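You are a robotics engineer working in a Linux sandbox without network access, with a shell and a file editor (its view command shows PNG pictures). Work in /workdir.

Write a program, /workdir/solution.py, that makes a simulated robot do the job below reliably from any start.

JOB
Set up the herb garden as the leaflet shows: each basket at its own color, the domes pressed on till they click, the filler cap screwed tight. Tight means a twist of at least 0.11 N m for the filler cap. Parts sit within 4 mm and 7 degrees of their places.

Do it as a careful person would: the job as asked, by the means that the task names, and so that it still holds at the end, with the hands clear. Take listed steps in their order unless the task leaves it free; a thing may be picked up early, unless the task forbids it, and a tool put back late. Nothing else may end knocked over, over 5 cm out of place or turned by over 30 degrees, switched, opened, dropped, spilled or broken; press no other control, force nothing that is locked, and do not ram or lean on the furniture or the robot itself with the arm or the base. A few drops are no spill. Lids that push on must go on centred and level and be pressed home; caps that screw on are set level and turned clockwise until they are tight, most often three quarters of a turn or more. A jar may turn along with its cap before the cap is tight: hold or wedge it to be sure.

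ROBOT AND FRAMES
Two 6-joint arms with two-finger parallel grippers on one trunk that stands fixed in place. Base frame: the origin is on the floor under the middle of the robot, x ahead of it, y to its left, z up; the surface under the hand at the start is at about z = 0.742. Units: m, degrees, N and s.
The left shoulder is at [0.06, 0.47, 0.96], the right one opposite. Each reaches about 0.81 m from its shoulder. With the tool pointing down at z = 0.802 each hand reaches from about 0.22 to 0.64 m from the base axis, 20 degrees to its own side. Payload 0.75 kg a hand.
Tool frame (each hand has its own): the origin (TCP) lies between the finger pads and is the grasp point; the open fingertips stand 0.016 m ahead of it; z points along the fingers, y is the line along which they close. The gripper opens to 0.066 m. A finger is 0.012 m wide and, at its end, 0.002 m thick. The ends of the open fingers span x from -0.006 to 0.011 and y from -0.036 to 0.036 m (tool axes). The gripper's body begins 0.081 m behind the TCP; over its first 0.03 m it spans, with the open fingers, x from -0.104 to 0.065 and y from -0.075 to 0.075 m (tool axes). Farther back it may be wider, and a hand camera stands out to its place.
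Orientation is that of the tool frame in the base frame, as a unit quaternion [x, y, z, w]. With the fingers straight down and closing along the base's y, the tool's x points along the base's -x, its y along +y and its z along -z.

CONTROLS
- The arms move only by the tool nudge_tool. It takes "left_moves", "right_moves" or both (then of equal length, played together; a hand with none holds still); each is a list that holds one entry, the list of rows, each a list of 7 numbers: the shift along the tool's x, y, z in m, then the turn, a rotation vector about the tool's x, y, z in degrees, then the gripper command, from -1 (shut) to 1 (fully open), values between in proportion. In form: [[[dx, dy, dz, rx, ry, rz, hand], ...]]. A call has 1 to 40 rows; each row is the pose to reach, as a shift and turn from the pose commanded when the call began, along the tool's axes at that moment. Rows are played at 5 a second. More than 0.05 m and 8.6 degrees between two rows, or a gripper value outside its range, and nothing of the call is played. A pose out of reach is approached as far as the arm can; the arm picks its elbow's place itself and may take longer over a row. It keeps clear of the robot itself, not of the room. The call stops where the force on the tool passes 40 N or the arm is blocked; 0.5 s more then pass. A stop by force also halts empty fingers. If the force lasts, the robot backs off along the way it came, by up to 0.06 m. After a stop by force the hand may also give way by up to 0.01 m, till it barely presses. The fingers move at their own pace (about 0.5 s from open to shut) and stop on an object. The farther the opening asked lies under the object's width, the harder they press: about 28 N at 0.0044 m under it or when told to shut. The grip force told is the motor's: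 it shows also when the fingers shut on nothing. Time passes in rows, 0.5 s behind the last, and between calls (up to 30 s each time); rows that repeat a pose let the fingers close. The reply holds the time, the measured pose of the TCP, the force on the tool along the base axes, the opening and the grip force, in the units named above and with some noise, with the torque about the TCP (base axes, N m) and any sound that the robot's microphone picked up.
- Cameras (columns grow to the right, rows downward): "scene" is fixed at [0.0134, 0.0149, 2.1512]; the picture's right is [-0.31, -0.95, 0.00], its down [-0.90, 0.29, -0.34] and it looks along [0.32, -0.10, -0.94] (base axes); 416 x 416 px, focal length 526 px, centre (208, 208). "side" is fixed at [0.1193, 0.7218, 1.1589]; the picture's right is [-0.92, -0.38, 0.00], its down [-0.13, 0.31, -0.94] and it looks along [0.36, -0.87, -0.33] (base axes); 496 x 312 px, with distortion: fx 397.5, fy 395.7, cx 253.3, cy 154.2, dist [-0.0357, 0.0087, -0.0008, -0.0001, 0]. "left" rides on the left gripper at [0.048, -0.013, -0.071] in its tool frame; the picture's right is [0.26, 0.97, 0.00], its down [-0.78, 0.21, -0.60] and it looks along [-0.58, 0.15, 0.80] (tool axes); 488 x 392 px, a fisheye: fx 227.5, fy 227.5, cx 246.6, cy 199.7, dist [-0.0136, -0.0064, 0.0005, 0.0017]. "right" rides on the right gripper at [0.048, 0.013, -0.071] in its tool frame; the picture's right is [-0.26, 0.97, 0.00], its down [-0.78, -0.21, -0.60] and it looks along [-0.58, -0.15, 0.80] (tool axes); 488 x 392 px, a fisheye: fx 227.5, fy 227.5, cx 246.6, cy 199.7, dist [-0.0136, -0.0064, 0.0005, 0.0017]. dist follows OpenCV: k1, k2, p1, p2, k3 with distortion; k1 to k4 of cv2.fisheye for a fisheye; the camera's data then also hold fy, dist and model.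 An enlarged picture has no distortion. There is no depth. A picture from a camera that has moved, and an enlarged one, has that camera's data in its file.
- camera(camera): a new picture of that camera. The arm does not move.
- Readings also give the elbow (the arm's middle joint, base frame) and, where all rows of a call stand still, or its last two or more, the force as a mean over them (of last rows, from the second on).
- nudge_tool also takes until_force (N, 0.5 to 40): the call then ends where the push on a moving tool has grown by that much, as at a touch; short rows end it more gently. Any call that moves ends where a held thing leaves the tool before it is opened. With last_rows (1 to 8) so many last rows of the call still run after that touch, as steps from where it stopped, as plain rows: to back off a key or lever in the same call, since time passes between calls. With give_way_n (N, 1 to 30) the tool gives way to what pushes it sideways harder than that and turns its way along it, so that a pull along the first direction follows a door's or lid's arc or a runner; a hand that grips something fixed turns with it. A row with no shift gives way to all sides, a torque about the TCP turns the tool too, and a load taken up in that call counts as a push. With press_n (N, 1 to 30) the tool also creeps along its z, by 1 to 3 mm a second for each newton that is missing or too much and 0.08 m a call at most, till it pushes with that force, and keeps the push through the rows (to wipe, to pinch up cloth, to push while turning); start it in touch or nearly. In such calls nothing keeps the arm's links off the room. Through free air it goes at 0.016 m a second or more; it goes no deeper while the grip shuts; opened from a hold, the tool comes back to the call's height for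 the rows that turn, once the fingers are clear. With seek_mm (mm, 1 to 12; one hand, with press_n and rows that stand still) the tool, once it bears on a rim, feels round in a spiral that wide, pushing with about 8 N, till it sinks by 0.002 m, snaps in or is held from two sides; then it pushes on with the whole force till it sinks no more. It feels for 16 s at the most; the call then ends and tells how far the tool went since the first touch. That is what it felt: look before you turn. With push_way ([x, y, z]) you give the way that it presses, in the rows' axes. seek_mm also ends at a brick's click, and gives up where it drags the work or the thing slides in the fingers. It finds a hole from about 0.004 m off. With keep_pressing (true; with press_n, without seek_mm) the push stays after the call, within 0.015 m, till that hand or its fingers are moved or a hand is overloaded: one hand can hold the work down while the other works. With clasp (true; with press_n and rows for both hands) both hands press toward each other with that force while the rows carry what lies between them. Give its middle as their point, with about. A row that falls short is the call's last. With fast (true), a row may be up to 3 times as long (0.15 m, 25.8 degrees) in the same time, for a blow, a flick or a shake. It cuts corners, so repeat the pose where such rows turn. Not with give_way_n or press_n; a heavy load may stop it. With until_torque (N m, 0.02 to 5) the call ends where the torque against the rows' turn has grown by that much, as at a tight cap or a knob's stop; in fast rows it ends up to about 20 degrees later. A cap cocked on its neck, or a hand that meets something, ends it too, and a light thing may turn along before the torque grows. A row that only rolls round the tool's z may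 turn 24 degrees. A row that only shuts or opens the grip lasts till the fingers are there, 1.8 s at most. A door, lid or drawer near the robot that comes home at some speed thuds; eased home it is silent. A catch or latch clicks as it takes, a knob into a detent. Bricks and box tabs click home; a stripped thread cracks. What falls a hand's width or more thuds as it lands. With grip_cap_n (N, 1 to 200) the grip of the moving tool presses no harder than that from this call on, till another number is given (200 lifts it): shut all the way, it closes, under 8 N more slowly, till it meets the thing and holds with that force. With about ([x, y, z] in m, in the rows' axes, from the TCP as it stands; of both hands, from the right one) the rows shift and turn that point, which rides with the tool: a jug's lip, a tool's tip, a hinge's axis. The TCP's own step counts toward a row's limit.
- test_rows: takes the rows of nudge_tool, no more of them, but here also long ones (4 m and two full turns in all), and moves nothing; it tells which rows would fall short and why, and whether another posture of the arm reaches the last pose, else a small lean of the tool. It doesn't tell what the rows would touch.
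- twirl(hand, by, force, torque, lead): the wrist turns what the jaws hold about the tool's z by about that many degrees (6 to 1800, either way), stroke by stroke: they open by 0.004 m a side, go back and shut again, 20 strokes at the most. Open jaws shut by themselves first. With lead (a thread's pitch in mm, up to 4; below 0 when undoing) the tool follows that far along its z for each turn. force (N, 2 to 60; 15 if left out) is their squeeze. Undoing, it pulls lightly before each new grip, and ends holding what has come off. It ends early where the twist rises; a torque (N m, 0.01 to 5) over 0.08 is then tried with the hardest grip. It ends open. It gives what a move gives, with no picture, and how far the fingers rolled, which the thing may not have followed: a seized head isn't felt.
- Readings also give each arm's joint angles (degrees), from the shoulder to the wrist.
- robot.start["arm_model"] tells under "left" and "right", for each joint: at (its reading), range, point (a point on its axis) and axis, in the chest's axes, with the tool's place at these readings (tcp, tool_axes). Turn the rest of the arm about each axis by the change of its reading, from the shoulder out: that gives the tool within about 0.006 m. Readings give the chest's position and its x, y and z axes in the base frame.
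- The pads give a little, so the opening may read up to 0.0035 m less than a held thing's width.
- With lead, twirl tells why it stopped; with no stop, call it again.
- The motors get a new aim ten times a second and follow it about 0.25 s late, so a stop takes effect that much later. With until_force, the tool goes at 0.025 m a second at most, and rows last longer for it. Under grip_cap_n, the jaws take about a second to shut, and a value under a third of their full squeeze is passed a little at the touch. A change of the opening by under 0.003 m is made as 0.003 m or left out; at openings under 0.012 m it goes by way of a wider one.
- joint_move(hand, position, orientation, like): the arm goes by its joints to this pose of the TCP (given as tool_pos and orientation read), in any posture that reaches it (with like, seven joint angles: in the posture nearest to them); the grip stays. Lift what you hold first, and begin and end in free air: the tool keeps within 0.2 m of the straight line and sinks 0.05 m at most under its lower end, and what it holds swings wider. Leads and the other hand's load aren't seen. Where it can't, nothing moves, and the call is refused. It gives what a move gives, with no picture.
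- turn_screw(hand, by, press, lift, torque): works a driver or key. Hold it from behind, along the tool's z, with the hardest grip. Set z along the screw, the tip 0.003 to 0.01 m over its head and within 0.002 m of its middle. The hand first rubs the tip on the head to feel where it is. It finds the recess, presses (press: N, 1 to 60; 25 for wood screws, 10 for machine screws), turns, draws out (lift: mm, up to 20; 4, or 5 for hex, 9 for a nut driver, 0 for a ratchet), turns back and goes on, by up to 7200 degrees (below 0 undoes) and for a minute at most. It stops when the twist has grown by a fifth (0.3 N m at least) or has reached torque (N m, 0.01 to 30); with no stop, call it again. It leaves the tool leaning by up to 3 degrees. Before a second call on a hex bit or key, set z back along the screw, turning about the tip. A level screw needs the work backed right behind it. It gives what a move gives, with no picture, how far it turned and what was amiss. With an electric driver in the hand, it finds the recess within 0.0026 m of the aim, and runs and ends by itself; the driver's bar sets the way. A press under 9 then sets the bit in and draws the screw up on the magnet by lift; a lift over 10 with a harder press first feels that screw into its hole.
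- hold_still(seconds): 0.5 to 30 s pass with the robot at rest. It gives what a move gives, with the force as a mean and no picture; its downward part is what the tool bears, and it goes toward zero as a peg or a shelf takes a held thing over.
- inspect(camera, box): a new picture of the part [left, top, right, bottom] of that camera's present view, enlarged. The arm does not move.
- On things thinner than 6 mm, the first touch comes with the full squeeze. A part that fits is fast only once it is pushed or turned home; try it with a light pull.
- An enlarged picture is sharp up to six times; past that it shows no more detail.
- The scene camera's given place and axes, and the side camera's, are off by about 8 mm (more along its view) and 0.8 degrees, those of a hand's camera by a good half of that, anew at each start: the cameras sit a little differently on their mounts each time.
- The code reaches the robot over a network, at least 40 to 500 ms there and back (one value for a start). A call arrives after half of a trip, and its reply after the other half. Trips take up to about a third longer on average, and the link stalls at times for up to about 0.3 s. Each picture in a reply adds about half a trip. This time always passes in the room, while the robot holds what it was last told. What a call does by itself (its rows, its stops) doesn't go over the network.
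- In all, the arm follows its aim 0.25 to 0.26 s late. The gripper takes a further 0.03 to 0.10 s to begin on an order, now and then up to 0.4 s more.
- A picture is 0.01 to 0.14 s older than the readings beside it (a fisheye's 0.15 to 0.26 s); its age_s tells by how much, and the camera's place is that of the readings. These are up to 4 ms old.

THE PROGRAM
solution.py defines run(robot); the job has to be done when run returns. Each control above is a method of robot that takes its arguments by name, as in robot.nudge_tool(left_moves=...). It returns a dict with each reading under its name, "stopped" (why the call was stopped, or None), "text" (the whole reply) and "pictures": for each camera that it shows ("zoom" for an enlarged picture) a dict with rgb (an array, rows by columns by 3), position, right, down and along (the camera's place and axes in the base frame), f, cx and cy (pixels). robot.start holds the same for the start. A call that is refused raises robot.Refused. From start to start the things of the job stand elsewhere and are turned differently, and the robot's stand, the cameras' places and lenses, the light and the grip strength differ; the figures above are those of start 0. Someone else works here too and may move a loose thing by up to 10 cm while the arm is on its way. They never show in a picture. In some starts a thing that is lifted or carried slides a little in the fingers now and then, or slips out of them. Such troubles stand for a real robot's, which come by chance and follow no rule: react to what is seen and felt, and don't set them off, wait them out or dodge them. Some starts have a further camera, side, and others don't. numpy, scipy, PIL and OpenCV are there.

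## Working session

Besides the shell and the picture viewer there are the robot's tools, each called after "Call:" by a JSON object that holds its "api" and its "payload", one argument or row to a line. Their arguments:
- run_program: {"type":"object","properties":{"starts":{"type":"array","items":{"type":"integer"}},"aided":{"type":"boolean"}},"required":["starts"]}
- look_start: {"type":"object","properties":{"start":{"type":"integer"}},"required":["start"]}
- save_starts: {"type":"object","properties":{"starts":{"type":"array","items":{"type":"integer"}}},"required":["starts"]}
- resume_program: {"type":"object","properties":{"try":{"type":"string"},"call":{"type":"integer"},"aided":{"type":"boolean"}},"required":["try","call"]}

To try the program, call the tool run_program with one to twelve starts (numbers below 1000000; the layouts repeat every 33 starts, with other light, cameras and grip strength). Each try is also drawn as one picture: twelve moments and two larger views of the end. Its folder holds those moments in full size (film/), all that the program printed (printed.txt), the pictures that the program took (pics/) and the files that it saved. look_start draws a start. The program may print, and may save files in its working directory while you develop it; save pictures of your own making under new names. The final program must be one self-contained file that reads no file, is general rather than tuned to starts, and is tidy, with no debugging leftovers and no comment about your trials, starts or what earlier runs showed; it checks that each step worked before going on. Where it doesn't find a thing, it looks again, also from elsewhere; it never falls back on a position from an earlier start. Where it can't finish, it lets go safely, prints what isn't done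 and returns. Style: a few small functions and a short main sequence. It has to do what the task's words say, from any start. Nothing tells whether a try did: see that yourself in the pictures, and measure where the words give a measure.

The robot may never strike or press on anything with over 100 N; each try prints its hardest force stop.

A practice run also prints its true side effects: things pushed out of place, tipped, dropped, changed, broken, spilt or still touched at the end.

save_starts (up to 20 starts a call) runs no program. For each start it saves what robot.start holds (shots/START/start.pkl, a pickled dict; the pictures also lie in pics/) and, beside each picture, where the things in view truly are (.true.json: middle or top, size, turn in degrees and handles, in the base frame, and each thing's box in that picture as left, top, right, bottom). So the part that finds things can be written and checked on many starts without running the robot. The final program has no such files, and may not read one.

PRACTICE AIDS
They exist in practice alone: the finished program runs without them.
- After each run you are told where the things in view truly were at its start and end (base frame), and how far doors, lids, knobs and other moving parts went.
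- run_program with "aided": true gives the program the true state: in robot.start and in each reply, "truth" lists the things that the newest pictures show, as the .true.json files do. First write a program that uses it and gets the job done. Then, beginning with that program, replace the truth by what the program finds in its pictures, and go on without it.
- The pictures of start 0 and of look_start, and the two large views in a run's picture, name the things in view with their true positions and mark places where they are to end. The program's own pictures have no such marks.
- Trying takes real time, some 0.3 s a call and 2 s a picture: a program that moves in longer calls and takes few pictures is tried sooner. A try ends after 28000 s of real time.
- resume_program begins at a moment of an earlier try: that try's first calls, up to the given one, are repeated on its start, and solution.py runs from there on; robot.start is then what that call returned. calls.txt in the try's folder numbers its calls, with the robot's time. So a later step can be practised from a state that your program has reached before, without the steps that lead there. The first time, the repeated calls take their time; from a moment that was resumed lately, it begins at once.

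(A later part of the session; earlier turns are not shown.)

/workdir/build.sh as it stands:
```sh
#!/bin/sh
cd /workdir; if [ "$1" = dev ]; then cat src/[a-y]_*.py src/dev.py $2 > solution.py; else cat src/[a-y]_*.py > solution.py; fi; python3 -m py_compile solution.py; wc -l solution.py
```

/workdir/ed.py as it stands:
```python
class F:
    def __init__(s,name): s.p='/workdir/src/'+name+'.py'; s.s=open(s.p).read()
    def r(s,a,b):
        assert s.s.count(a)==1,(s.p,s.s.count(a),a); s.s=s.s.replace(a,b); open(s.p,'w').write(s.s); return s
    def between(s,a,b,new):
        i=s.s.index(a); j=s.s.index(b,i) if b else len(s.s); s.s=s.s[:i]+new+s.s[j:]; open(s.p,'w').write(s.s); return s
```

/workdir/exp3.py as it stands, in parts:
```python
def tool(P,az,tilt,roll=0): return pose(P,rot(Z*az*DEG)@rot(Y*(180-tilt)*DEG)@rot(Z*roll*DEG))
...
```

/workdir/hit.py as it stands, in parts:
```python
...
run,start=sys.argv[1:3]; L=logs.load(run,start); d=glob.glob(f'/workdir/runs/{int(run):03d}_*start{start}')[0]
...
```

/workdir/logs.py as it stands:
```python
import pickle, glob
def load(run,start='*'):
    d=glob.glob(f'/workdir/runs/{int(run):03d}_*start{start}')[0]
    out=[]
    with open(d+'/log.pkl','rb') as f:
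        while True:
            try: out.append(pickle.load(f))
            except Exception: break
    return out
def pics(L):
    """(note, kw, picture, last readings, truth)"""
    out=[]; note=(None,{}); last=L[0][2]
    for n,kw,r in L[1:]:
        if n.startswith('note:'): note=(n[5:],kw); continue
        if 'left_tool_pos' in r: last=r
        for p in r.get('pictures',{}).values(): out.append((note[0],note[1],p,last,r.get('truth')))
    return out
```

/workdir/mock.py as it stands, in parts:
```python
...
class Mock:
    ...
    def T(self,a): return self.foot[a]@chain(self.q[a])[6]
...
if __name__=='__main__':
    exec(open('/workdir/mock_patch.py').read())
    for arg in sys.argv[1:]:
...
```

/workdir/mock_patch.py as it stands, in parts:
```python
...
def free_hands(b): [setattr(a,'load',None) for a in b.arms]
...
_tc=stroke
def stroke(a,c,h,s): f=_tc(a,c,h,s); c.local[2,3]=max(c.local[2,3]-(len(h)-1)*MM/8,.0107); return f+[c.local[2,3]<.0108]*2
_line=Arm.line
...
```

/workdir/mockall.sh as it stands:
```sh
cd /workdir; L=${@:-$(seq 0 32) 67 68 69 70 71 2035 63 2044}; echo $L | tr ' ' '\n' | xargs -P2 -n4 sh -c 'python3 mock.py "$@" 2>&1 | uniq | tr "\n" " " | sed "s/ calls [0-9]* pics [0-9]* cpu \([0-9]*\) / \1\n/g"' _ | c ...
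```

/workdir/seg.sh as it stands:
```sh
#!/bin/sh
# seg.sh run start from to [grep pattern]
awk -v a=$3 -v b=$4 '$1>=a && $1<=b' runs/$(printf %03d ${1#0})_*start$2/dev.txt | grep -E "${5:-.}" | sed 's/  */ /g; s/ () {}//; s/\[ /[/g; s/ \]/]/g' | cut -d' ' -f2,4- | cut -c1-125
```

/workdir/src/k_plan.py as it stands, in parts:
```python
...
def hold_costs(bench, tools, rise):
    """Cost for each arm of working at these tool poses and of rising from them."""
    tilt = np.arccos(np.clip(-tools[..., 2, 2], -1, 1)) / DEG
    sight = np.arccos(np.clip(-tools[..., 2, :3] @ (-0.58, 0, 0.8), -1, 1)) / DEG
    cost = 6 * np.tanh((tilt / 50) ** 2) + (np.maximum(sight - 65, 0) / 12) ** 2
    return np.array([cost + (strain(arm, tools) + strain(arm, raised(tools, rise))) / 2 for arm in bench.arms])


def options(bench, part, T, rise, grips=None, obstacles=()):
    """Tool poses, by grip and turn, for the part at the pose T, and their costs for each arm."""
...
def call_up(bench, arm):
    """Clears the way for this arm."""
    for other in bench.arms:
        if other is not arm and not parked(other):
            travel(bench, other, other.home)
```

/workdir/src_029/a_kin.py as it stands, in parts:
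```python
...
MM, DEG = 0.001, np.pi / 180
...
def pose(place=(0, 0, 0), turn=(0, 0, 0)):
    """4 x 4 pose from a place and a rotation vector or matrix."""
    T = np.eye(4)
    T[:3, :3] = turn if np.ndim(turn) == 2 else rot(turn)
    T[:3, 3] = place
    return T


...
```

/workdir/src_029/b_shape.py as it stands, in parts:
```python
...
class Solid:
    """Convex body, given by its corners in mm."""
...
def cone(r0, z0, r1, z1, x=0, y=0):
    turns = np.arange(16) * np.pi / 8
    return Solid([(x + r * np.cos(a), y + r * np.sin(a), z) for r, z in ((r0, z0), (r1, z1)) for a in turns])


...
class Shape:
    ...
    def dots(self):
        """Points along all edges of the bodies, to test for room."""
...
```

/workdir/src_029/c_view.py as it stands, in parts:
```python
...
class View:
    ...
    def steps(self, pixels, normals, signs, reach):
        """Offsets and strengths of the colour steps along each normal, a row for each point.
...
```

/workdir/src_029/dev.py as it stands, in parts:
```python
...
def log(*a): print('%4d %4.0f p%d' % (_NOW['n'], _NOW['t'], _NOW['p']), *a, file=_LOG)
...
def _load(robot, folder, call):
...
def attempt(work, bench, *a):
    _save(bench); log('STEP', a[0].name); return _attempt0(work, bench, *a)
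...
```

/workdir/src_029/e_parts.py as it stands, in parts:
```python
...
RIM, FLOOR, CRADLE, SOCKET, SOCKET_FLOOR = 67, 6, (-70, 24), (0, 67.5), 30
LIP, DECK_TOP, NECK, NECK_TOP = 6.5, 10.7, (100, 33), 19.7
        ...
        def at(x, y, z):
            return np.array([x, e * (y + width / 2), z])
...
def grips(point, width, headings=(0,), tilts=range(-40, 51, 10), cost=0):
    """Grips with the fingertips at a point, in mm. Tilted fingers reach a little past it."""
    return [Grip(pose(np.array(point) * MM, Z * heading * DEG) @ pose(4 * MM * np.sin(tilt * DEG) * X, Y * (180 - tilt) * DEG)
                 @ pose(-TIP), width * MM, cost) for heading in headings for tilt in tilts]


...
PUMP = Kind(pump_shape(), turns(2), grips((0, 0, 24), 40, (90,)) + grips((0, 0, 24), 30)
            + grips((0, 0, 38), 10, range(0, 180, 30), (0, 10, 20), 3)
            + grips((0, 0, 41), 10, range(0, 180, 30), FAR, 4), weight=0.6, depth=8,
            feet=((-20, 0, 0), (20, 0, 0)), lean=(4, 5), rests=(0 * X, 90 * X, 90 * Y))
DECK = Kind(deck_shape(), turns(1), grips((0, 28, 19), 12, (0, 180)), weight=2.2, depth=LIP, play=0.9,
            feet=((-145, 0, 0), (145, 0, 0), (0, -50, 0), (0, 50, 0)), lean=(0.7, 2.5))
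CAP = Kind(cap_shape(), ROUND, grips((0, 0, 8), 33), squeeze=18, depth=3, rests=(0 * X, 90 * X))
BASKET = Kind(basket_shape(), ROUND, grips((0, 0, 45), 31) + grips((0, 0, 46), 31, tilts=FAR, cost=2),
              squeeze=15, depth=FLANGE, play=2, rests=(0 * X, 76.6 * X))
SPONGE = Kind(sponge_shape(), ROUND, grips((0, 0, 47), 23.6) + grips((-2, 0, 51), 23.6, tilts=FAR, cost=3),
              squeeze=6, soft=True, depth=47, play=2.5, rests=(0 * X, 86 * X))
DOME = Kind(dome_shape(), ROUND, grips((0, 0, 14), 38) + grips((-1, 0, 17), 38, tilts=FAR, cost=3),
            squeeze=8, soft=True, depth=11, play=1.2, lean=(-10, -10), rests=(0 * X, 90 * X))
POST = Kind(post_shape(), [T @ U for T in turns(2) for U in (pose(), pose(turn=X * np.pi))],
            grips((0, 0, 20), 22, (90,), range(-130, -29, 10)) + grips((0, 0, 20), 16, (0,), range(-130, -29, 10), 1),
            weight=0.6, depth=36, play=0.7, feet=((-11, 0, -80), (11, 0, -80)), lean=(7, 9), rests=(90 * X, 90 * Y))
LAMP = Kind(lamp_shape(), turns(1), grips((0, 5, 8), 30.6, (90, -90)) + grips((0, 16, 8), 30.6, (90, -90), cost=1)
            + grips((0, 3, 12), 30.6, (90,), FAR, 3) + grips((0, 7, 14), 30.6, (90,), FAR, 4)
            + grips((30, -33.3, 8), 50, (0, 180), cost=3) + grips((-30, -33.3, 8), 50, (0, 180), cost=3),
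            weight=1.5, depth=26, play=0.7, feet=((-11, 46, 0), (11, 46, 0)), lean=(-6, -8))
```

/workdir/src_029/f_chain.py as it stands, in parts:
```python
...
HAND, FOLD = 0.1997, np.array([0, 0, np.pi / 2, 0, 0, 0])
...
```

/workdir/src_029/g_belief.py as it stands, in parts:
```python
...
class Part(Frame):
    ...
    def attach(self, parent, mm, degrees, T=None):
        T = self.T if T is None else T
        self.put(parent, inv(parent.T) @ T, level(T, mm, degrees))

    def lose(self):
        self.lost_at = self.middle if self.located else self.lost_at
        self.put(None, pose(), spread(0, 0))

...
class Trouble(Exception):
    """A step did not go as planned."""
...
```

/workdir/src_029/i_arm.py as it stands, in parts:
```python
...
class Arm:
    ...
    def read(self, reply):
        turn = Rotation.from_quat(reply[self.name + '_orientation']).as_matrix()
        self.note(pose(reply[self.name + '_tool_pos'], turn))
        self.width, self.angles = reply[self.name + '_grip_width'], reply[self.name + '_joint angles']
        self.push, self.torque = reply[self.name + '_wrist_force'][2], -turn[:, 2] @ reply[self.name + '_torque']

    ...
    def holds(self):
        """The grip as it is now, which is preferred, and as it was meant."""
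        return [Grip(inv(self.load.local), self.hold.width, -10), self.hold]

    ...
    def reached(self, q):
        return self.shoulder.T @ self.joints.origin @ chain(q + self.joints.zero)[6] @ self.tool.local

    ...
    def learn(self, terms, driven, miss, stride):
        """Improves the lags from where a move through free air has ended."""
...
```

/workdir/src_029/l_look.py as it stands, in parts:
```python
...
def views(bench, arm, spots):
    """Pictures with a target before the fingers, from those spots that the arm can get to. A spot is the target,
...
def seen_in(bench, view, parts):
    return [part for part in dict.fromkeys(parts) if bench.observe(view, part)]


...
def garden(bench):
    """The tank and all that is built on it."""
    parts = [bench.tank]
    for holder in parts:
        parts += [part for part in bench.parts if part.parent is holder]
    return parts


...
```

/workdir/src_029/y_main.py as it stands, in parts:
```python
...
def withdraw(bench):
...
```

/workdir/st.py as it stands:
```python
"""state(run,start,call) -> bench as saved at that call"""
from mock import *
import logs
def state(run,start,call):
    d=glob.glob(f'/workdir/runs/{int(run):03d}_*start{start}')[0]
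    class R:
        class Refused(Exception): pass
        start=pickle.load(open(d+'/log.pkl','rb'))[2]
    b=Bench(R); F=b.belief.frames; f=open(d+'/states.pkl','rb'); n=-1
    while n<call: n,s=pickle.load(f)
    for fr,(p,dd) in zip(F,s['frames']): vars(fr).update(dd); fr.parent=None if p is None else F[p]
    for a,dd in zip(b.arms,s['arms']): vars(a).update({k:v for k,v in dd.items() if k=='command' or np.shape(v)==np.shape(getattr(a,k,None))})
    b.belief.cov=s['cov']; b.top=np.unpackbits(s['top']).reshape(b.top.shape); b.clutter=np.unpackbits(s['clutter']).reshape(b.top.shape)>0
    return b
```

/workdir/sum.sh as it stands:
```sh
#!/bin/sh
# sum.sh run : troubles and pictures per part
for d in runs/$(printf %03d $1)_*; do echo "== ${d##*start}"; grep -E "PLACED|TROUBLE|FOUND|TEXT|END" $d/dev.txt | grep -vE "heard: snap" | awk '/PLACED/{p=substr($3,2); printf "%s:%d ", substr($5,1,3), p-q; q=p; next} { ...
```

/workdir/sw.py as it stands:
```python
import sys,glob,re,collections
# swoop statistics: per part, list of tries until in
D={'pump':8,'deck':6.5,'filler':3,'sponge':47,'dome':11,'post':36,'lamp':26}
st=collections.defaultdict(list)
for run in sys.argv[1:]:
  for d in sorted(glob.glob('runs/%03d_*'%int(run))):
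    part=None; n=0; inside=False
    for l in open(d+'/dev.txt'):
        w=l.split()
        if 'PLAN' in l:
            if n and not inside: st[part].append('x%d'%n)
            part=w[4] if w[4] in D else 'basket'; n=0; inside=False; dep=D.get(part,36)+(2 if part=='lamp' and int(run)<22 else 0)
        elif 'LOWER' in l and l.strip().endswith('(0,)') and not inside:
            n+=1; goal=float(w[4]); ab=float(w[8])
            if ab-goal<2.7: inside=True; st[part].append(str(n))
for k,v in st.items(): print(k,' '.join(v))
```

```bash
cd /workdir && cat > t.py <<'E'
from ed import F
F('b_shape').r("/ 0.011) + 2","/ 0.006) + 2")
F('k_plan').r("shape.dots[::7]","shape.dots[::13]").r('''    """A pose on the table at which the arm can put down what it holds."""''','''    """A pose on the table at which the arm can put down what it holds, within easy reach."""''').r('''arm.hold.T, 0.03)[index].min(1)
''','''arm.hold.T, 0.03)[index].min(1)
    costs += 50 * np.maximum(np.linalg.norm((poses - arm.foot)[:, :2, 3], axis=1) - 0.45, 0)
''')
F('e_parts').r("""grips((0, 28, 19), 12, (0, 180)), weight=2.2, depth=LIP, play=0.9,
            feet=""","""grips((0, 28, 19), 12, (0, 180)) + grips((0, 27, 19), 59.6, (90, -90), cost=8),
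            weight=2.2, depth=LIP, play=0.9, feet=""")
F('i_arm').r("""        if push is None:
            self.learn(""","""        if push is None:
            if np.linalg.norm((self.tool.T - self.reached(last))[:3, 3]) > 0.015:
                raise Trouble('something is in the way')
            self.learn(""")
F('g_belief').r("""    def loosen(self, cov):
        free =""","""    @property
    def toppled(self):
        return self.T[2, :3] @ self.kind.rests[0][2, :3] < 0.9

    def loosen(self, cov):
        free =""").r("""        toppled = self.T[2, :3] @ self.kind.rests[0][2, :3] < 0.9
""","").r("0.1 * toppled","0.1 * self.toppled")
F('l_look').between("def sweep(","    while (missing",'''def nearest_arm(bench, point):
    return min(bench.arms, key=lambda arm: np.linalg.norm(point - arm.foot[:3, 3]))


def table_views(bench, hints):
    """Pictures from the hands' cameras: of these points first, then of the whole table."""
    for point in hints:
        yield from views(bench, nearest_arm(bench, point), [(point, 0, 20, 0.08), (point, 0, 35, 0.16)])
    places = ((0.3, 0.58), (0.55, 0.55), (0.6, 0.25), (0.45, 0.05), (0.24, 0.15), (0.26, 0.35))
    for posture, arm in product(((0, -10, 0.24), (60, -25, 0.16)), bench.arms[::-1]):
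        yield from views(bench, arm, [(np.array([x, y * arm.side, bench.table.T[2, 3]]), *posture) for x, y in places])


def sweep(bench, parts):
    """Looks over the table till all of these parts are found."""
    pictures = table_views(bench, [part.lost_at for part in parts if part.lost_at is not None])
''').r("""    arm = min(bench.arms, key=lambda arm: np.linalg.norm(part.middle - arm.foot[:3, 3]))
    seen = [part in seen_in(bench, view, garden(bench))
            for view in views(bench, arm, [(part.middle, heading, 35, 0.09) for heading in (-35, 0, 35)])]
""","""    spots = [(part.middle, heading, 35, 0.09) for heading in (-35, 0, 35)]
    seen = [part in seen_in(bench, view, garden(bench)) for view in views(bench, nearest_arm(bench, part.middle), spots)]
""")
F('m_handle').r("""    if seat and not part.located:
        part.attach""","""    if part.located and part.toppled:
        part.lose()  # which end is which shows only from near
    elif seat and not part.located:
        part.attach""")
E
python3 t.py; cat x3.py | head -40; cat tr.sh; cat x1.py; time sh mockall.sh 63 68 30:50:0 8:50:0 11:50:-100 18:50:-50 28:60:0 21:60:0
```

```text
import glob as _glob
def _which(robot):
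    for d in sorted(_glob.glob('/workdir/runs/021_start5[4589]')):
        for l in open(d + '/dev.txt'):
            w = l.split()
            if 'STEP' in l and abs(float(open(d + '/calls.txt').readlines()[int(w[0]) - 1].split()[1]) - robot.start['t']) < 0.06: return d, int(w[0]), w[4]

def _swoop(kind, way, lean, marks):
    foot, tilt = kind.feet.mean(0), cross(Z, way * np.r_[lean, 0] * DEG)
    return np.array([pose(foot + along * MM * way + max(kind.depth + height * MM, -MM) * Z, share * tilt) @ pose(-foot) for along, height, share in marks])

def _try(bench, arm, seat, name, way, lean, marks, apart, off):
    kind = arm.load.kind
    poses = seat.T @ pose(off * MM) @ _swoop(kind, way, lean, marks)
    if not can_hold(bench, arm, poses):
        log('SKIP', name, way); return
    cost = strain(arm, poses @ inv(arm.load.local)).max()
    for _ in range(2):
        b = lower(bench, arm, poses[:1])[0]
        if b < 1.2 * MM: break
    before, tank = arm.load.local.copy(), bench.tank.T
    if apart:
        for T in poses[1:] @ inv(arm.load.local): arm.line(T, push=0)
    else: arm.line(*poses[1:] @ inv(arm.load.local), push=0)
    watch(bench, arm)
    a = misfit(arm.load, poses[-1])[1]
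    log('TRY', name, 'IN' if a < 2.7 * MM else 'no', way[:2].round(), off[:2].round(1), 'b %.1f a %.1f' % (b / MM, a / MM), 'turn %.0f' % (np.linalg.norm(rotvec(inv(before) @ arm.load.local)) / DEG), 'strain %.1f' % cost,
        'tank %.1f' % (np.linalg.norm((tank - bench.tank.T)[:3, 3]) / MM), (twist(inv(seat.T) @ arm.load.T) / _U6).round(1))
    arm.rise(14 * MM - a); watch(bench, arm)

_M0 = ((-2, 7, 1), (-2, 1.5, 1), (1.5, -0.5, 1), (1.5, -3, 0.5), (0, -6, 0))
_M1 = ((-2.5, 8, 1), (-2.5, 1.2, 1), (3, 0, 1), (3, -3, 0.5), (0, -6, 0))
_M2 = ((-2.5, 8, 1), (-2.5, 2, 1), (2.5, 1.5, 1), (2.5, -1, 0.6), (1, -3, 0.2), (0, -5, 0))
_V = dict(lamp=[('A', (-6, -8), _M0, 0), ('B', (-6, -8), _M1, 1), ('D', (-9, -12), _M2, 1)],
          post=[('A', (7, 9), _M0, 0), ('B', (7, 9), _M1, 1), ('D', (9, 12), _M2, 1)],
          pump=[('B', (4, 5), _M1, 1), ('C', (6, 8), _M1, 1), ('D', (6, 8), _M2, 1)],
          deck=[('A', (.7, 2.5), _M0, 0), ('B', (.7, 2.5), _M0, 1), ('C', (1, 3), _M1, 1)])
def _run(robot):
    d, call, name = _which(robot); print(d, call, name)
#!/bin/sh
for d in $(ls -d runs/* | tail -$1); do echo $d; grep -E "TRY|TROUBLE|POST" $d/dev.txt | sed 's/  */ /g; s/^ //; s/\[ /[/g; s/ \]/]/g' | cut -d' ' -f5- | sed 's/turn /t/; s/strain /s/; s/tank /k/' | sort -s -k1,1 | cut -c1-90; done
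def _run(robot):
    b = _load(robot, '/workdir/runs/014_start1', 670); L, R = b.arms
    domes = left_to_right(b.domes)
    for arm, other, dome in ((L, R, domes[0]), (R, L, domes[3])):
        call_up(b, None)
        target = apply(dome.T, [0, 0, .02]); eye = target + (-0.17, -0.13 * arm.side, 0.09)
        h = np.arctan2(*(target - eye)[1::-1]); Rm = pose(turn=Z * h) @ pose(turn=Y * 130 * DEG)
        try: travel(b, other, pose(eye - Rm[:3, :3] @ other.camera.local[:3, 3] + 0.06 * Z) @ Rm)
        except Trouble as t: log(t)
        v = other.shoot()
        for p in garden(b): b.observe(v, p)
        peek = lambda: log('PEEK', other.camera.zoom(v.pixels(target), 41).number)
        tools, costs = options(b, dome, dome.T, 0.02, [Grip((0, 0, 33), 0, 0, tilt, 0) for tilt in range(-30, 51, 10)])
        g, k = cheapest(costs[b.arms.index(arm)]); hold = inv(dome.T) @ tools[g, k]
        tips = apply(hold, gripper_dots(0))
        hold[:3, 3] += 32 * MM * Z - tips[tips[:, 2] < tips[:, 2].min() + 0.5 * MM].mean(0)
        travel(b, arm, arm.above(dome.T @ hold, 0.02)); look(b, arm, *garden(b))
        arm.opening, clicks = 3 * MM, arm.clicks
        arm.line(raised(dome.T @ hold, 5 * MM))
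        for push in (2, 14, 26, 32, 36):
            try: arm.line(dome.T @ hold if push == 2 else arm.tool.T, push)
            except Trouble as t: log(t); break
            if push in (2, 26): peek()
            if arm.clicks > clicks: break
        if arm.clicks == clicks:
            arm.line(dome.T @ hold, 2)
            r = robot.nudge_tool(press_n=30, push_way=(-arm.tool.T[2, :3]).tolist(), **{arm.name + '_moves': [[[0, 0, 0, 0, 0, 0, -0.9]] * 15]}); arm.read(r)
            log('PRESS_N', r[arm.name + '_wrist_force'], (arm.tool.T - dome.T @ hold)[:3, 3] / MM)
        peek(); arm.rise(0.04); arm.reset()
filler cap: no arm can turn it Stopped, as the filler cap could not be fitted. Not done: lamp, post, blue basket, green basket, orange basket, purple basket, yellow basket, filler cap, sponge, sponge, sponge, sponge, sponge, dome, dome, dome, dome, dome layout 11:50:-100 t 216 16
FETCH sponge|STROKE R10 x120|sponge: no grip reaches both the part and its place dome: no grip reaches both the part and its place layout 18:50:-50 t 936 35
STROKE L-20 x30|filler cap: it does not get tight Stopped, as the filler cap could not be fitted. Not done: lamp, post, blue basket, green basket, orange basket, purple basket, yellow basket, filler cap, sponge, sponge, sponge, sponge, sponge, dome, dome, dome, dome, dome layout 28:60:0 t 1701 17
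FETCH sponge|deck L-40 STOP0.80|STROKE R-20 x30|filler cap: it does not get tight STROKE R-20 x30|filler cap: it does not get tight STROKE R-20 x30|NEAR None [ 1 -2 39] 1/8|filler cap: it does not get tight STROKE R-20 x30|NEAR None [ 1 -2 38] 1/8|filler cap: it does not get tight STROKE R-20 x30|NEAR None [ 1 -1 38] 1/8|filler 
deck L-40 STOP0.81|STROKE R50 x30|filler cap: it does not get tight STROKE R50 x30|filler cap: it does not get tight Stopped, as the filler cap could not be fitted. Not done: lamp, post, blue basket, green basket, orange basket, purple basket, yellow basket, filler cap, sponge, sponge, sponge, sponge, sponge, dome, dome, dome, d
FETCH sponge|STROKE R0 x210|layout 68 t 1130 52
STROKE R-20 x30|filler cap: it does not get tight Stopped, as the filler cap could not be fitted. Not done: lamp, post, blue basket, green basket, orange basket, purple basket, yellow basket, filler cap, sponge, sponge, sponge, sponge, sponge, dome, dome, dome, dome, dome layout 30:50:0 t 1672 16
STROKE L50 x30|filler cap: it does not get tight Stopped, as the filler cap could not be fitted. Not done: lamp, post, blue basket, green basket, orange basket, purple basket, yellow basket, filler cap, sponge, sponge, sponge, sponge, sponge, dome, dome, dome, dome, dome layout 8:50:0 t 1543 17
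real	1m40.356s
user	3m8.322s
sys	0m0.214s
```

```bash
cd /workdir && cat > t.py <<'E'
from st import *
b=state(29,63,79); b.deck.attach(b.tank,1,1,b.tank.T@pose((0,0,(RIM-LIP)*MM))); b.cap.attach(b.deck,1,1,b.deck.T@pose(np.array((*NECK,NECK_TOP-3))*MM))
print(b.cap.T[:3,3], np.linalg.norm((b.cap.T-b.arms[1].foot)[:2,3]), HAND)
t,c=options(b,b.cap,b.cap.T,.02)
for g,row,s in zip(CAP.grips,c[1],hold_costs(b,t,.02)[1]):
    if np.isfinite(s).any(): print(round(np.arctan2(g.T[0,2],-g.T[2,2])/DEG),row[np.isfinite(s)],s[np.isfinite(s)])
for k in (PUMP,DECK,CAP,BASKET,SPONGE,DOME,POST,LAMP): print(len(k.grips),end=' ')
E
python3 t.py; sed -i 's/ 0.006) + 2/ 0.011) + 2/' src/b_shape.py; python3 t.py; sed -i 's/ 0.011) + 2/ 0.006) + 2/' src/b_shape.py; cat src/a_kin.py | sed -n 14,60p
```

```text
[ 0.66 -0.21  0.81] 0.6480538053865874 0.1997
-20 [6.19 3.91 4.62 8.71] [6.03 3.74 4.46 8.55]
50 [18.38  8.35  8.3   9.6   8.84  8.4   9.52] [18.22  8.19  8.14  9.44  8.68  8.23  9.35]
92 40 5 19 19 19 22 80 [ 0.66 -0.21  0.81] 0.6480538053865874 0.1997
-40 [4.59 3.99 4.42 5.1  4.16 4.08 6.39] [4.42 3.83 4.26 4.94 4.01 3.9  6.23]
-30 [5.6  3.04 2.78 2.84 3.74 9.51] [5.44 2.88 2.62 2.68 3.58 9.35]
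-20 [6.19 3.91 4.62 8.7 ] [6.03 3.74 4.46 8.55]
20 [8.59 4.97 3.95 4.23 6.03] [8.43 4.8  3.8  4.06 5.87]
30 [6.48 3.1  2.36 2.25 2.28 2.57 4.05] [6.32 2.94 2.19 2.09 2.12 2.41 3.88]
40 [5.62 4.63 4.8  5.44 5.21 4.68 4.82 7.71] [5.45 4.47 4.64 5.27 5.06 4.52 4.65 7.55]
50 [18.38  8.35  8.3   9.6   8.84  8.4   9.52] [18.22  8.19  8.14  9.44  8.68  8.23  9.35]
92 40 8 19 19 19 22 81 X, Y, Z = np.eye(3)


# ---------------------------------------------------------------- poses

def rot(vector):
    return cv2.Rodrigues(np.asarray(vector, float))[0]


def rotvec(matrix):
    return Rotation.from_matrix(matrix[:3, :3]).as_rotvec()


def pose(place=(0, 0, 0), turn=(0, 0, 0)):
    """4 x 4 pose from a place and a rotation vector or matrix."""
    T = np.eye(4)
    T[:3, :3] = turn if np.ndim(turn) == 2 else rot(turn)
    T[:3, 3] = place
    return T


def inv(T):
    return pose(-T[:3, :3].T @ T[:3, 3], T[:3, :3].T)


def apply(T, points):
    return np.asarray(points, float) @ T[:3, :3].T + T[:3, 3]


def raised(T, height):
    return pose(height * Z) @ T


def unit(v):
    v = np.asarray(v, float)
    return v / np.maximum(np.linalg.norm(v, axis=-1, keepdims=True), 1e-12)


def cross(a, b):
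    return np.array([a[1] * b[2] - a[2] * b[1], a[2] * b[0] - a[0] * b[2], a[0] * b[1] - a[1] * b[0]])


def wrap(angle):
    return (angle + np.pi) % (2 * np.pi) - np.pi
```

```bash
cd /workdir && sed -n '/^def box/,/^class Shape/p' src/b_shape.py; sed -n '/    def distance(self, points):/,+8p' src/b_shape.py | tail -9; grep -n "cone(" src/*.py | cut -c1-170
```

```text
def box(x0, x1, y0, y1, z0, z1):
    return Solid([(x, y, z) for x in (x0, x1) for y in (y0, y1) for z in (z0, z1)])


def cone(r0, z0, r1, z1, x=0, y=0):
    turns = np.arange(16) * np.pi / 8
    return Solid([(x + r * np.cos(a), y + r * np.sin(a), z) for r, z in ((r0, z0), (r1, z1)) for a in turns])


def spokes(count):
    a = (np.arange(count) + 0.5) * 2 * np.pi / count
    return np.column_stack([np.cos(a), np.sin(a), 0 * a])


class Shape:
    def distance(self, points):
        corners = self.corners()
        gaps = np.maximum(corners.min(0) - points, points - corners.max(0)).max(-1)
        near = gaps < 0.03
        gaps[near] = np.min([solid.distance(points[near]) for solid in self.solids], 0)
        return gaps

    def seen_from(self, eye):
        """Rows of point, tangent, outward direction and step, for an eye in the part's frame."""
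src/b_shape.py:34:def cone(r0, z0, r1, z1, x=0, y=0):
src/e_parts.py:30:    s = Shape(box(-150, 150, -55, 55, LIP, DECK_TOP), cone(12, DECK_TOP, 12, NECK_TOP, *NECK),
src/e_parts.py:44:    s = Shape(cone(12.4, 0, 14.7, FLANGE), cone(21, FLANGE, 21, 39), cone(15.5, 39, 15.5, 50))
src/e_parts.py:53:    s = Shape(cone(9.1, 0, 11.9, 34), cone(11.9, 34, 11.8, 56))
src/e_parts.py:63:    s = Shape(cone(19.1, 0, 18.95, 21), cone(18.95, 21, 15.8, 28.3), cone(15.8, 28.3, 8.4, 31.5))
src/e_parts.py:72:    s = Shape(cone(5, 34, 5, 46))
src/e_parts.py:80:    s = Shape(cone(16.5, 0, 16.2, 15.3), cone(16.2, 15.3, 4, 17))
```

```bash
cd /workdir && cat > t2.py <<'E'
from ed import F
F('b_shape').r('''def cone(r0, z0, r1, z1, x=0, y=0):
    turns = np.arange(16) * np.pi / 8
    return Solid([(x + r * np.cos(a), y + r * np.sin(a), z) for r, z in ((r0, z0), (r1, z1)) for a in turns])
''','''def cone(*profile, at=(0, 0)):
    """A round body, from its radii and their heights in turn."""
    return Solid([(at[0] + r * np.cos(a), at[1] + r * np.sin(a), z)
                  for r, z in zip(profile[::2], profile[1::2]) for a in np.arange(16) * np.pi / 8])
''')
F('e_parts').r("NECK_TOP, *NECK),","NECK_TOP, at=NECK),").r("cone(16.5, 0, 16.2, 15.3), cone(16.2, 15.3, 4, 17)","cone(16.5, 0, 16.2, 15.3, 4, 17)")
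s=open('mock_patch.py').read()
s=s.replace("return f+[c.local[2,3]<.0108]*2","return f+[True]*2*int(c.local[2,3]<.0108)")
open('mock_patch.py','w').write(s)
open('xr.py','w').write('''
import glob as _glob
def _which(robot):
    for d in sorted(_glob.glob('/workdir/runs/*_start*'))[::-1]:
        try: calls = open(d + '/calls.txt').readlines(); lines = [l for l in open(d + '/dev.txt') if ' STEP ' in l]
        except Exception: continue
        if not _glob.glob(d + '/found.pkl'): continue
        for l in lines:
            w = l.split()
            if abs(float(calls[int(w[0]) - 1].split()[1]) - robot.start['t']) < 0.051:
                s = _pickle.load(open(d + '/log.pkl', 'rb'))[2]
                if np.allclose(s['chest position'], robot.start.get('chest position', s['chest position']), atol=2e-3): return d, int(w[0]), w[4]
def _run(robot):
    d, call, name = _which(robot); print(d, call, name); bench = _load(robot, d, call); count = _COUNT
    try:
        for part, seat in steps(bench):
            if part.parent is not seat.holder or (part is bench.deck and count < _COUNT):
                attempt(install, bench, part, seat); count -= 1
                if not count: break
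    except Trouble as t: print('Stopped', t)
    withdraw(bench)
''')
E
python3 t2.py; python3 t.py | tail -4; sh mockall.sh 63 30:50:0; (cat xr.py; echo "_COUNT=40") > x4.py; ./build.sh dev x4.py; grep STEP runs/029_start63/dev.txt
```

```text
30 [6.48 3.11 2.36 2.25 2.28 2.58 4.05] [6.32 2.94 2.19 2.09 2.12 2.41 3.88]
40 [5.62 4.63 4.8  5.44 5.21 4.68 4.82 7.71] [5.45 4.47 4.64 5.27 5.06 4.52 4.65 7.55]
50 [18.38  8.35  8.3   9.6   8.84  8.4   9.52] [18.22  8.19  8.14  9.44  8.68  8.23  9.35]
92 40 10 19 19 19 22 80 deck L-40 STOP0.81|STROKE R30 x90|layout 63 t 1156 40
STROKE R30 x90|layout 30:50:0 t 1105 43
2089 solution.py
  40   94 p21 STEP pump
  79  166 p37 STEP deck
```

Call:
{"api": "resume_program", "payload": {
  "try": "029_start63",
  "call": 79
}}

```text
start 63: the program ran to its end; ended at 1817 s after 832 calls; force stops 0; side effects: none; picture: runs/033_start63/film.png
truly, at the start (base frame, m): herb garden tank middle [0.602, -0.125, 0.774], turned -71.0 degrees; garden pump middle [0.515, -0.333, 0.764], turned 13.0 degrees; herb garden deck middle [0.351, 0.152, 0.757], turned -82.0 degrees; green pod basket middle [0.39, -0.345, 0.766], turned -90.0 degrees; peat sponge middle [0.479, -0.224, 0.769], turned -52.0 degrees; yellow pod basket middle [0.381, -0.097, 0.766], turned 99.0 degrees; peat sponge middle [0.44, -0.11, 0.769], turned -102.0 degrees; blue pod basket middle [0.441, -0.427, 0.766], turned 110.0 degrees; peat sponge middle [0.357, -0.296, 0.769], turned -176.0 degrees; purple pod basket middle [0.414, -0.241, 0.766], turned -59.0 degrees; peat sponge middle [0.404, -0.559, 0.769], turned -170.0 degrees; orange pod basket middle [0.391, -0.167, 0.766], turned -84.0 degrees; peat sponge middle [0.458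, -0.337, 0.769], turned 57.0 degrees; lamp post middle [0.492, -0.504, 0.749], turned -81.0 degrees; grow lamp middle [0.661, -0.42, 0.757], turned -94.0 degrees; filler cap middle [0.545, -0.419, 0.75], turned -81.0 degrees
truly, at the end (base frame, m): herb garden tank middle [0.599, -0.128, 0.774], turned -73.0 degrees; garden pump middle [0.589, -0.059, 0.77], turned -73.0 degrees; herb garden deck middle [0.588, -0.131, 0.817], turned -73.0 degrees; green pod basket middle [0.544, -0.026, 0.801], turned 50.0 degrees; peat sponge middle [0.561, -0.08, 0.807], turned 69.0 degrees; yellow pod basket middle [0.561, -0.08, 0.801], turned 117.0 degrees; peat sponge middle [0.543, -0.026, 0.807], turned -55.0 degrees; blue pod basket middle [0.576, -0.135, 0.801], turned -161.0 degrees; peat sponge middle [0.575, -0.134, 0.807], turned -117.0 degrees; purple pod basket middle [0.591, -0.188, 0.801], turned 131.0 degrees; peat sponge middle [0.609, -0.244, 0.807], turned 12.0 degrees; orange pod basket middle [0.608, -0.244, 0.801], turned -113.0 degrees; peat sponge middle [0.592, -0.188, 0.807], turned 71.0 degrees; lamp post middle [0.65, -0.113, 0.851], turned 107.0 degrees; grow lamp middle [0.604, -0.127, 0.918], turned -73.0 degrees; filler cap middle [0.648, -0.217, 0.821], turned 10.0 degrees
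/workdir/runs/029_start63 79 deck
green basket: it is not where it was
sponge: it does not show in its place
```

```bash
cd /workdir && ./sum.sh 33 | cut -c1-700; python3 sw.py 33; grep -v "   fit" runs/033_start63/dev.txt | awk '/STEP filler/{exit} {print}' | sed 's/  */ /g' | cut -c1-140 | grep -E "PLAN|LOWER|grip|PLACED"; grep STROKE runs/033_start63/dev.txt | cut -c1-100; grep -n "does not show in its place" runs/033_start63/dev.txt
```

```text
== 63
dec:24 fil:27 dec:0 {196  p54 TROUBLE it is not where it was} {211  p66 FOUND green basket table [ 0.41 -0.3 0.76] [-0. 0. 1.]} gre:25 yel:8 blu:10 pur:8 ora:9 spo:8 spo:9 spo:8 spo:8 {415  p153 TROUBLE it does not show in its place} {423  p156 FOUND sponge orange basket [ 0.61 -0.25 0.8 ] [-0. -0.01 1. ]} spo:12 dom:10 dom:17 dom:16 dom:21 dom:20 pos:53 lam:20 {832  p313 END cpu 209} 
deck 1
filler 2
basket 1 1 1 1 1
sponge 1 1 1 1 1
dome 1 1 1 2 1
post 5
lamp 1
 0 0 p0 PLAN deck [0.35 0.15] left tilt -0 width 0.012 stop [0.37 0.13]
 11 190 p4 grip (0, 28) w 11.6 27.9
 17 199 p6 grip (0.0216,) w 21.4 0.2
 19 201 p7 PLAN deck [0.37 0.12] right tilt -40 width 0.0596 stop None
 28 226 p10 grip (0, 28) w 59.5 25.6
 39 244 p17 LOWER 14 beside 1.5 above 17.5 [-1.3 3.4 15.5 2.3 0.6 -0. ] ()
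 42 248 p19 LOWER 14 beside 2.4 above 13.5 [-0.4 1.2 11.3 2.5 0.4 0.1] ()
 45 251 p21 LOWER 14 beside 0.7 above 16.3 [-2.8 2.3 14.1 2.6 0.7 -0.1] ()
 51 260 p23 LOWER 0 beside 0.4 above 1.1 [ 0.2 -0.1 0.6 0.6 -0.1 -0.1] (0,)
 52 264 p23 grip (0.06949999999999999,) w 66.0 0.0
 54 266 p24 PLACED deck [ 0.1 0.1 -0.3 -0. -0.1 -0.1]
  94  353 p38  STROKE [0 0 0] [100.1  33.2  16.3   0.9   0.1   0.2]
 102  372 p39  STROKE [0 0 0] [100.   33.3  16.2   1.2   0.6   0.2]
 110  390 p40  STROKE [0 0 0] [99.6 33.1 15.9  1.6  0.7  0.2]
 118  408 p41  STROKE [0 0 0] [99.5 33.3 15.   1.6  1.1  0.2]
 126  426 p42  STROKE [0 0 0] [99.5 33.2 14.4  1.7  1.1  0.2]
 134  445 p43  STROKE [0 0 0] [99.4 33.2 13.6  1.7  1.4  0.2]
 142  463 p44  STROKE [0 0 0] [99.4 33.2 12.8  1.8  1.6  0.2]
 150  481 p45  STROKE [0 0 0] [99.6 33.5 12.1  1.7  1.7  0.2]
 158  499 p46  STROKE [0 0 0] [99.8 33.5 11.4  1.5  1.9  0.2]
 166  518 p47  STROKE [0 0 1] [100.1  33.6  11.    1.8   1.9   0.2]
 174  536 p48  STROKE [1 0 1] [100.2  33.7  11.1   1.9   1.8   0.2]
 182  555 p49  STROKE [1 0 1] [100.2  33.6  11.1   2.    1.7   0.2]
 189  570 p50  STROKE [1 1] [100.2  33.5  11.    2.1   1.5   0.2]
922: 415  966 p153 TROUBLE it does not show in its place
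```

```bash
cd /workdir && ./seg.sh 33 63 408 423 "sponge|LOWER|grip" | head -50; ./seg.sh 33 63 160 189 twist
```

```text
408 p150 fit right sponge 0.84 52 m 0.99 [0.3 0.2 0. 0.2 -0.3 -0.]
408 p150 fit right sponge 0.92 26 m 0.95 [0. -0. -0.1 0. 0.1 0.]
408 p150 fit right sponge 0.84 27 m 0.77 [0.1 0. -0.3 -0. 0. -0.]
408 p150 fit right sponge 0.97 16 m 0.59 [-0.1 -0.2 0.1 -0. 0.1 -0.]
408 p150 fit right sponge 0.93 30 m 0.88 [-0.1 0.2 -0. -0. 0.1 -0.]
408 p150 LOWER 41 beside 0.8 above 42.6 [0.4 0.9 42.6 0.3 -0.4 0.3] (0,)
410 p151 fit right sponge 0.85 42 m 0.95 [-1.8 3.5 2.1 2.8 2.5 -0.2]
410 p151 fit right sponge 0.81 12 m 0.33 [0.1 -0.2 -0.1 0. 0.1 0.]
410 p151 fit right sponge 0.82 36 m 0.81 [0.1 0.1 -0.2 -0. -0. -0.]
410 p151 fit right sponge 1.00 10 m 0.07 [-0. -0. -0. -0.1 0. 0.]
410 p151 fit right sponge 0.96 18 m 0.71 [-0. -0.1 0.1 0. -0. 0.]
410 p151 LOWER 9 beside 4.8 above 11.0 [-1.3 4.5 11.1 2.6 2.6 0.2] (0,)
412 p152 fit right sponge 0.85 40 m 1.03 [-0.3 -0.3 -0.5 0. 0.6 -0.]
412 p152 fit right sponge 0.61 11 m 0.00 [0. 0. -0.1 -0. 0. 0.]
412 p152 fit right sponge 0.90 36 m 0.67 [0.1 0.1 -0.3 -0. -0. -0.]
412 p152 fit right sponge 0.84 10 m 0.11 [-0.1 0.1 0.1 0. -0.1 -0.]
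412 p152 fit right sponge 0.90 22 m 0.85 [-0. 0. 0.1 0. 0. -0.]
412 p152 LOWER 9 beside 1.0 above 7.9 [0.9 0.5 7.9 -0. 0.7 -0.1] (1,)
413 p152 grip (0.029699999999999997,) w 29.6 0.0
415 p153 fit right sponge 0.89 24 m 0.78 [-0. 0.2 -0.1 -0. 0.1 -0.]
415 p153 fit right sponge 0.77 20 m 0.49 [0.1 -0.1 -0.3 -0. 0. 0.]
415 p153 fit right sponge 0.67 40 m 0.74 [0.1 -0.1 6.7 -2.5 1.5 -0.]
415 p153 fit right sponge 0.93 17 m 0.66 [-0. 0.1 -0. -0. 0.1 0.]
415 p153 fit right sponge 0.77 28 m 0.76 [-0. 0.1 -0.1 -0.1 0.1 -0.]
419 p154 fit right sponge 0.98 36 m 0.94 [-0.2 0.2 0.5 0.5 -0.5 0.]
419 p154 fit right sponge 0.93 26 m 0.75 [-0.5 0.1 0.3 0.2 0.4 0.]
421 p155 fit right sponge 0.91 33 m 0.74 [-0. -0. -0.1 0. -0. 0.]
421 p155 fit right sponge 0.68 36 m 0.51 [0.1 0. -0.3 -0. -0.1 -0.]
421 p155 fit right sponge 0.81 36 m 0.92 [0.3 -0.5 0.1 -0.3 -0. 0.]
421 p155 fit right sponge 0.69 36 m 0.53 [-0. -0.1 -0.2 -0. -0. 0.]
423 p156 fit right sponge 0.98 36 m 1.20 [-0.2 -0. 0.2 -0. -0.1 0.]
423 p156 fit right sponge 0.87 36 m 0.84 [-0. -0.2 -0. -0.1 0.2 0.]
423 p156 fit right sponge 0.95 31 m 0.94 [-0.1 -0.1 0. -0.2 -0.1 -0.]
423 p156 FOUND sponge orange basket [0.61 -0.25 0.8] [-0. -0.01 1.]
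423 p156 PLACED sponge [1. -0.1 -0.4 0. 0.3 -0.2]
162 p47 twist 0.11 F [2.9, 0.8, 1.0] z 830.7 w 32.0
163 p47 twist 0.12 F [-9.7, -5.0, 3.8] z 828.8 w 32.0
164 p47 twist 0.23 F [-8.5, -6.2, 3.5] z 828.6 w 32.3
170 p48 twist 0.17 F [11.1, 2.9, 2.0] z 832.6 w 32.0
171 p48 twist 0.15 F [-11.5, -5.8, 7.4] z 830.7 w 32.0
172 p48 twist 0.21 F [-11.1, -7.4, 4.9] z 830.1 w 32.0
178 p49 twist 0.29 F [11.4, 4.3, 0.4] z 830.8 w 32.0
179 p49 twist 0.16 F [-8.3, -5.2, 6.0] z 828.9 w 32.0
180 p49 twist 0.22 F [-7.9, -4.9, 5.5] z 828.9 w 32.0
186 p50 twist 0.21 F [11.7, 3.2, -0.6] z 828.5 w 32.0
187 p50 twist 0.21 F [-7.2, -5.1, 3.4] z 828.7 w 32.0
```

```bash
cd /workdir && cat > t2.py <<'E'
from ed import F
F('y_main').between("def withdraw(","def run(",'''def withdraw(bench):
    """Takes the hands away. What they cannot put down is let go in the end."""
    for count in range(4):
        try:
            free_hands(bench)
            return call_up(bench, None)
        except Trouble as trouble:
            print(f'withdrawing: {trouble}')
        for arm in bench.arms:
            arm.load = None if count else arm.load


''')
E
python3 t2.py
rm -rf src_034; cp -r src src_034; ./build.sh dev
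```

```text
2070 solution.py
```

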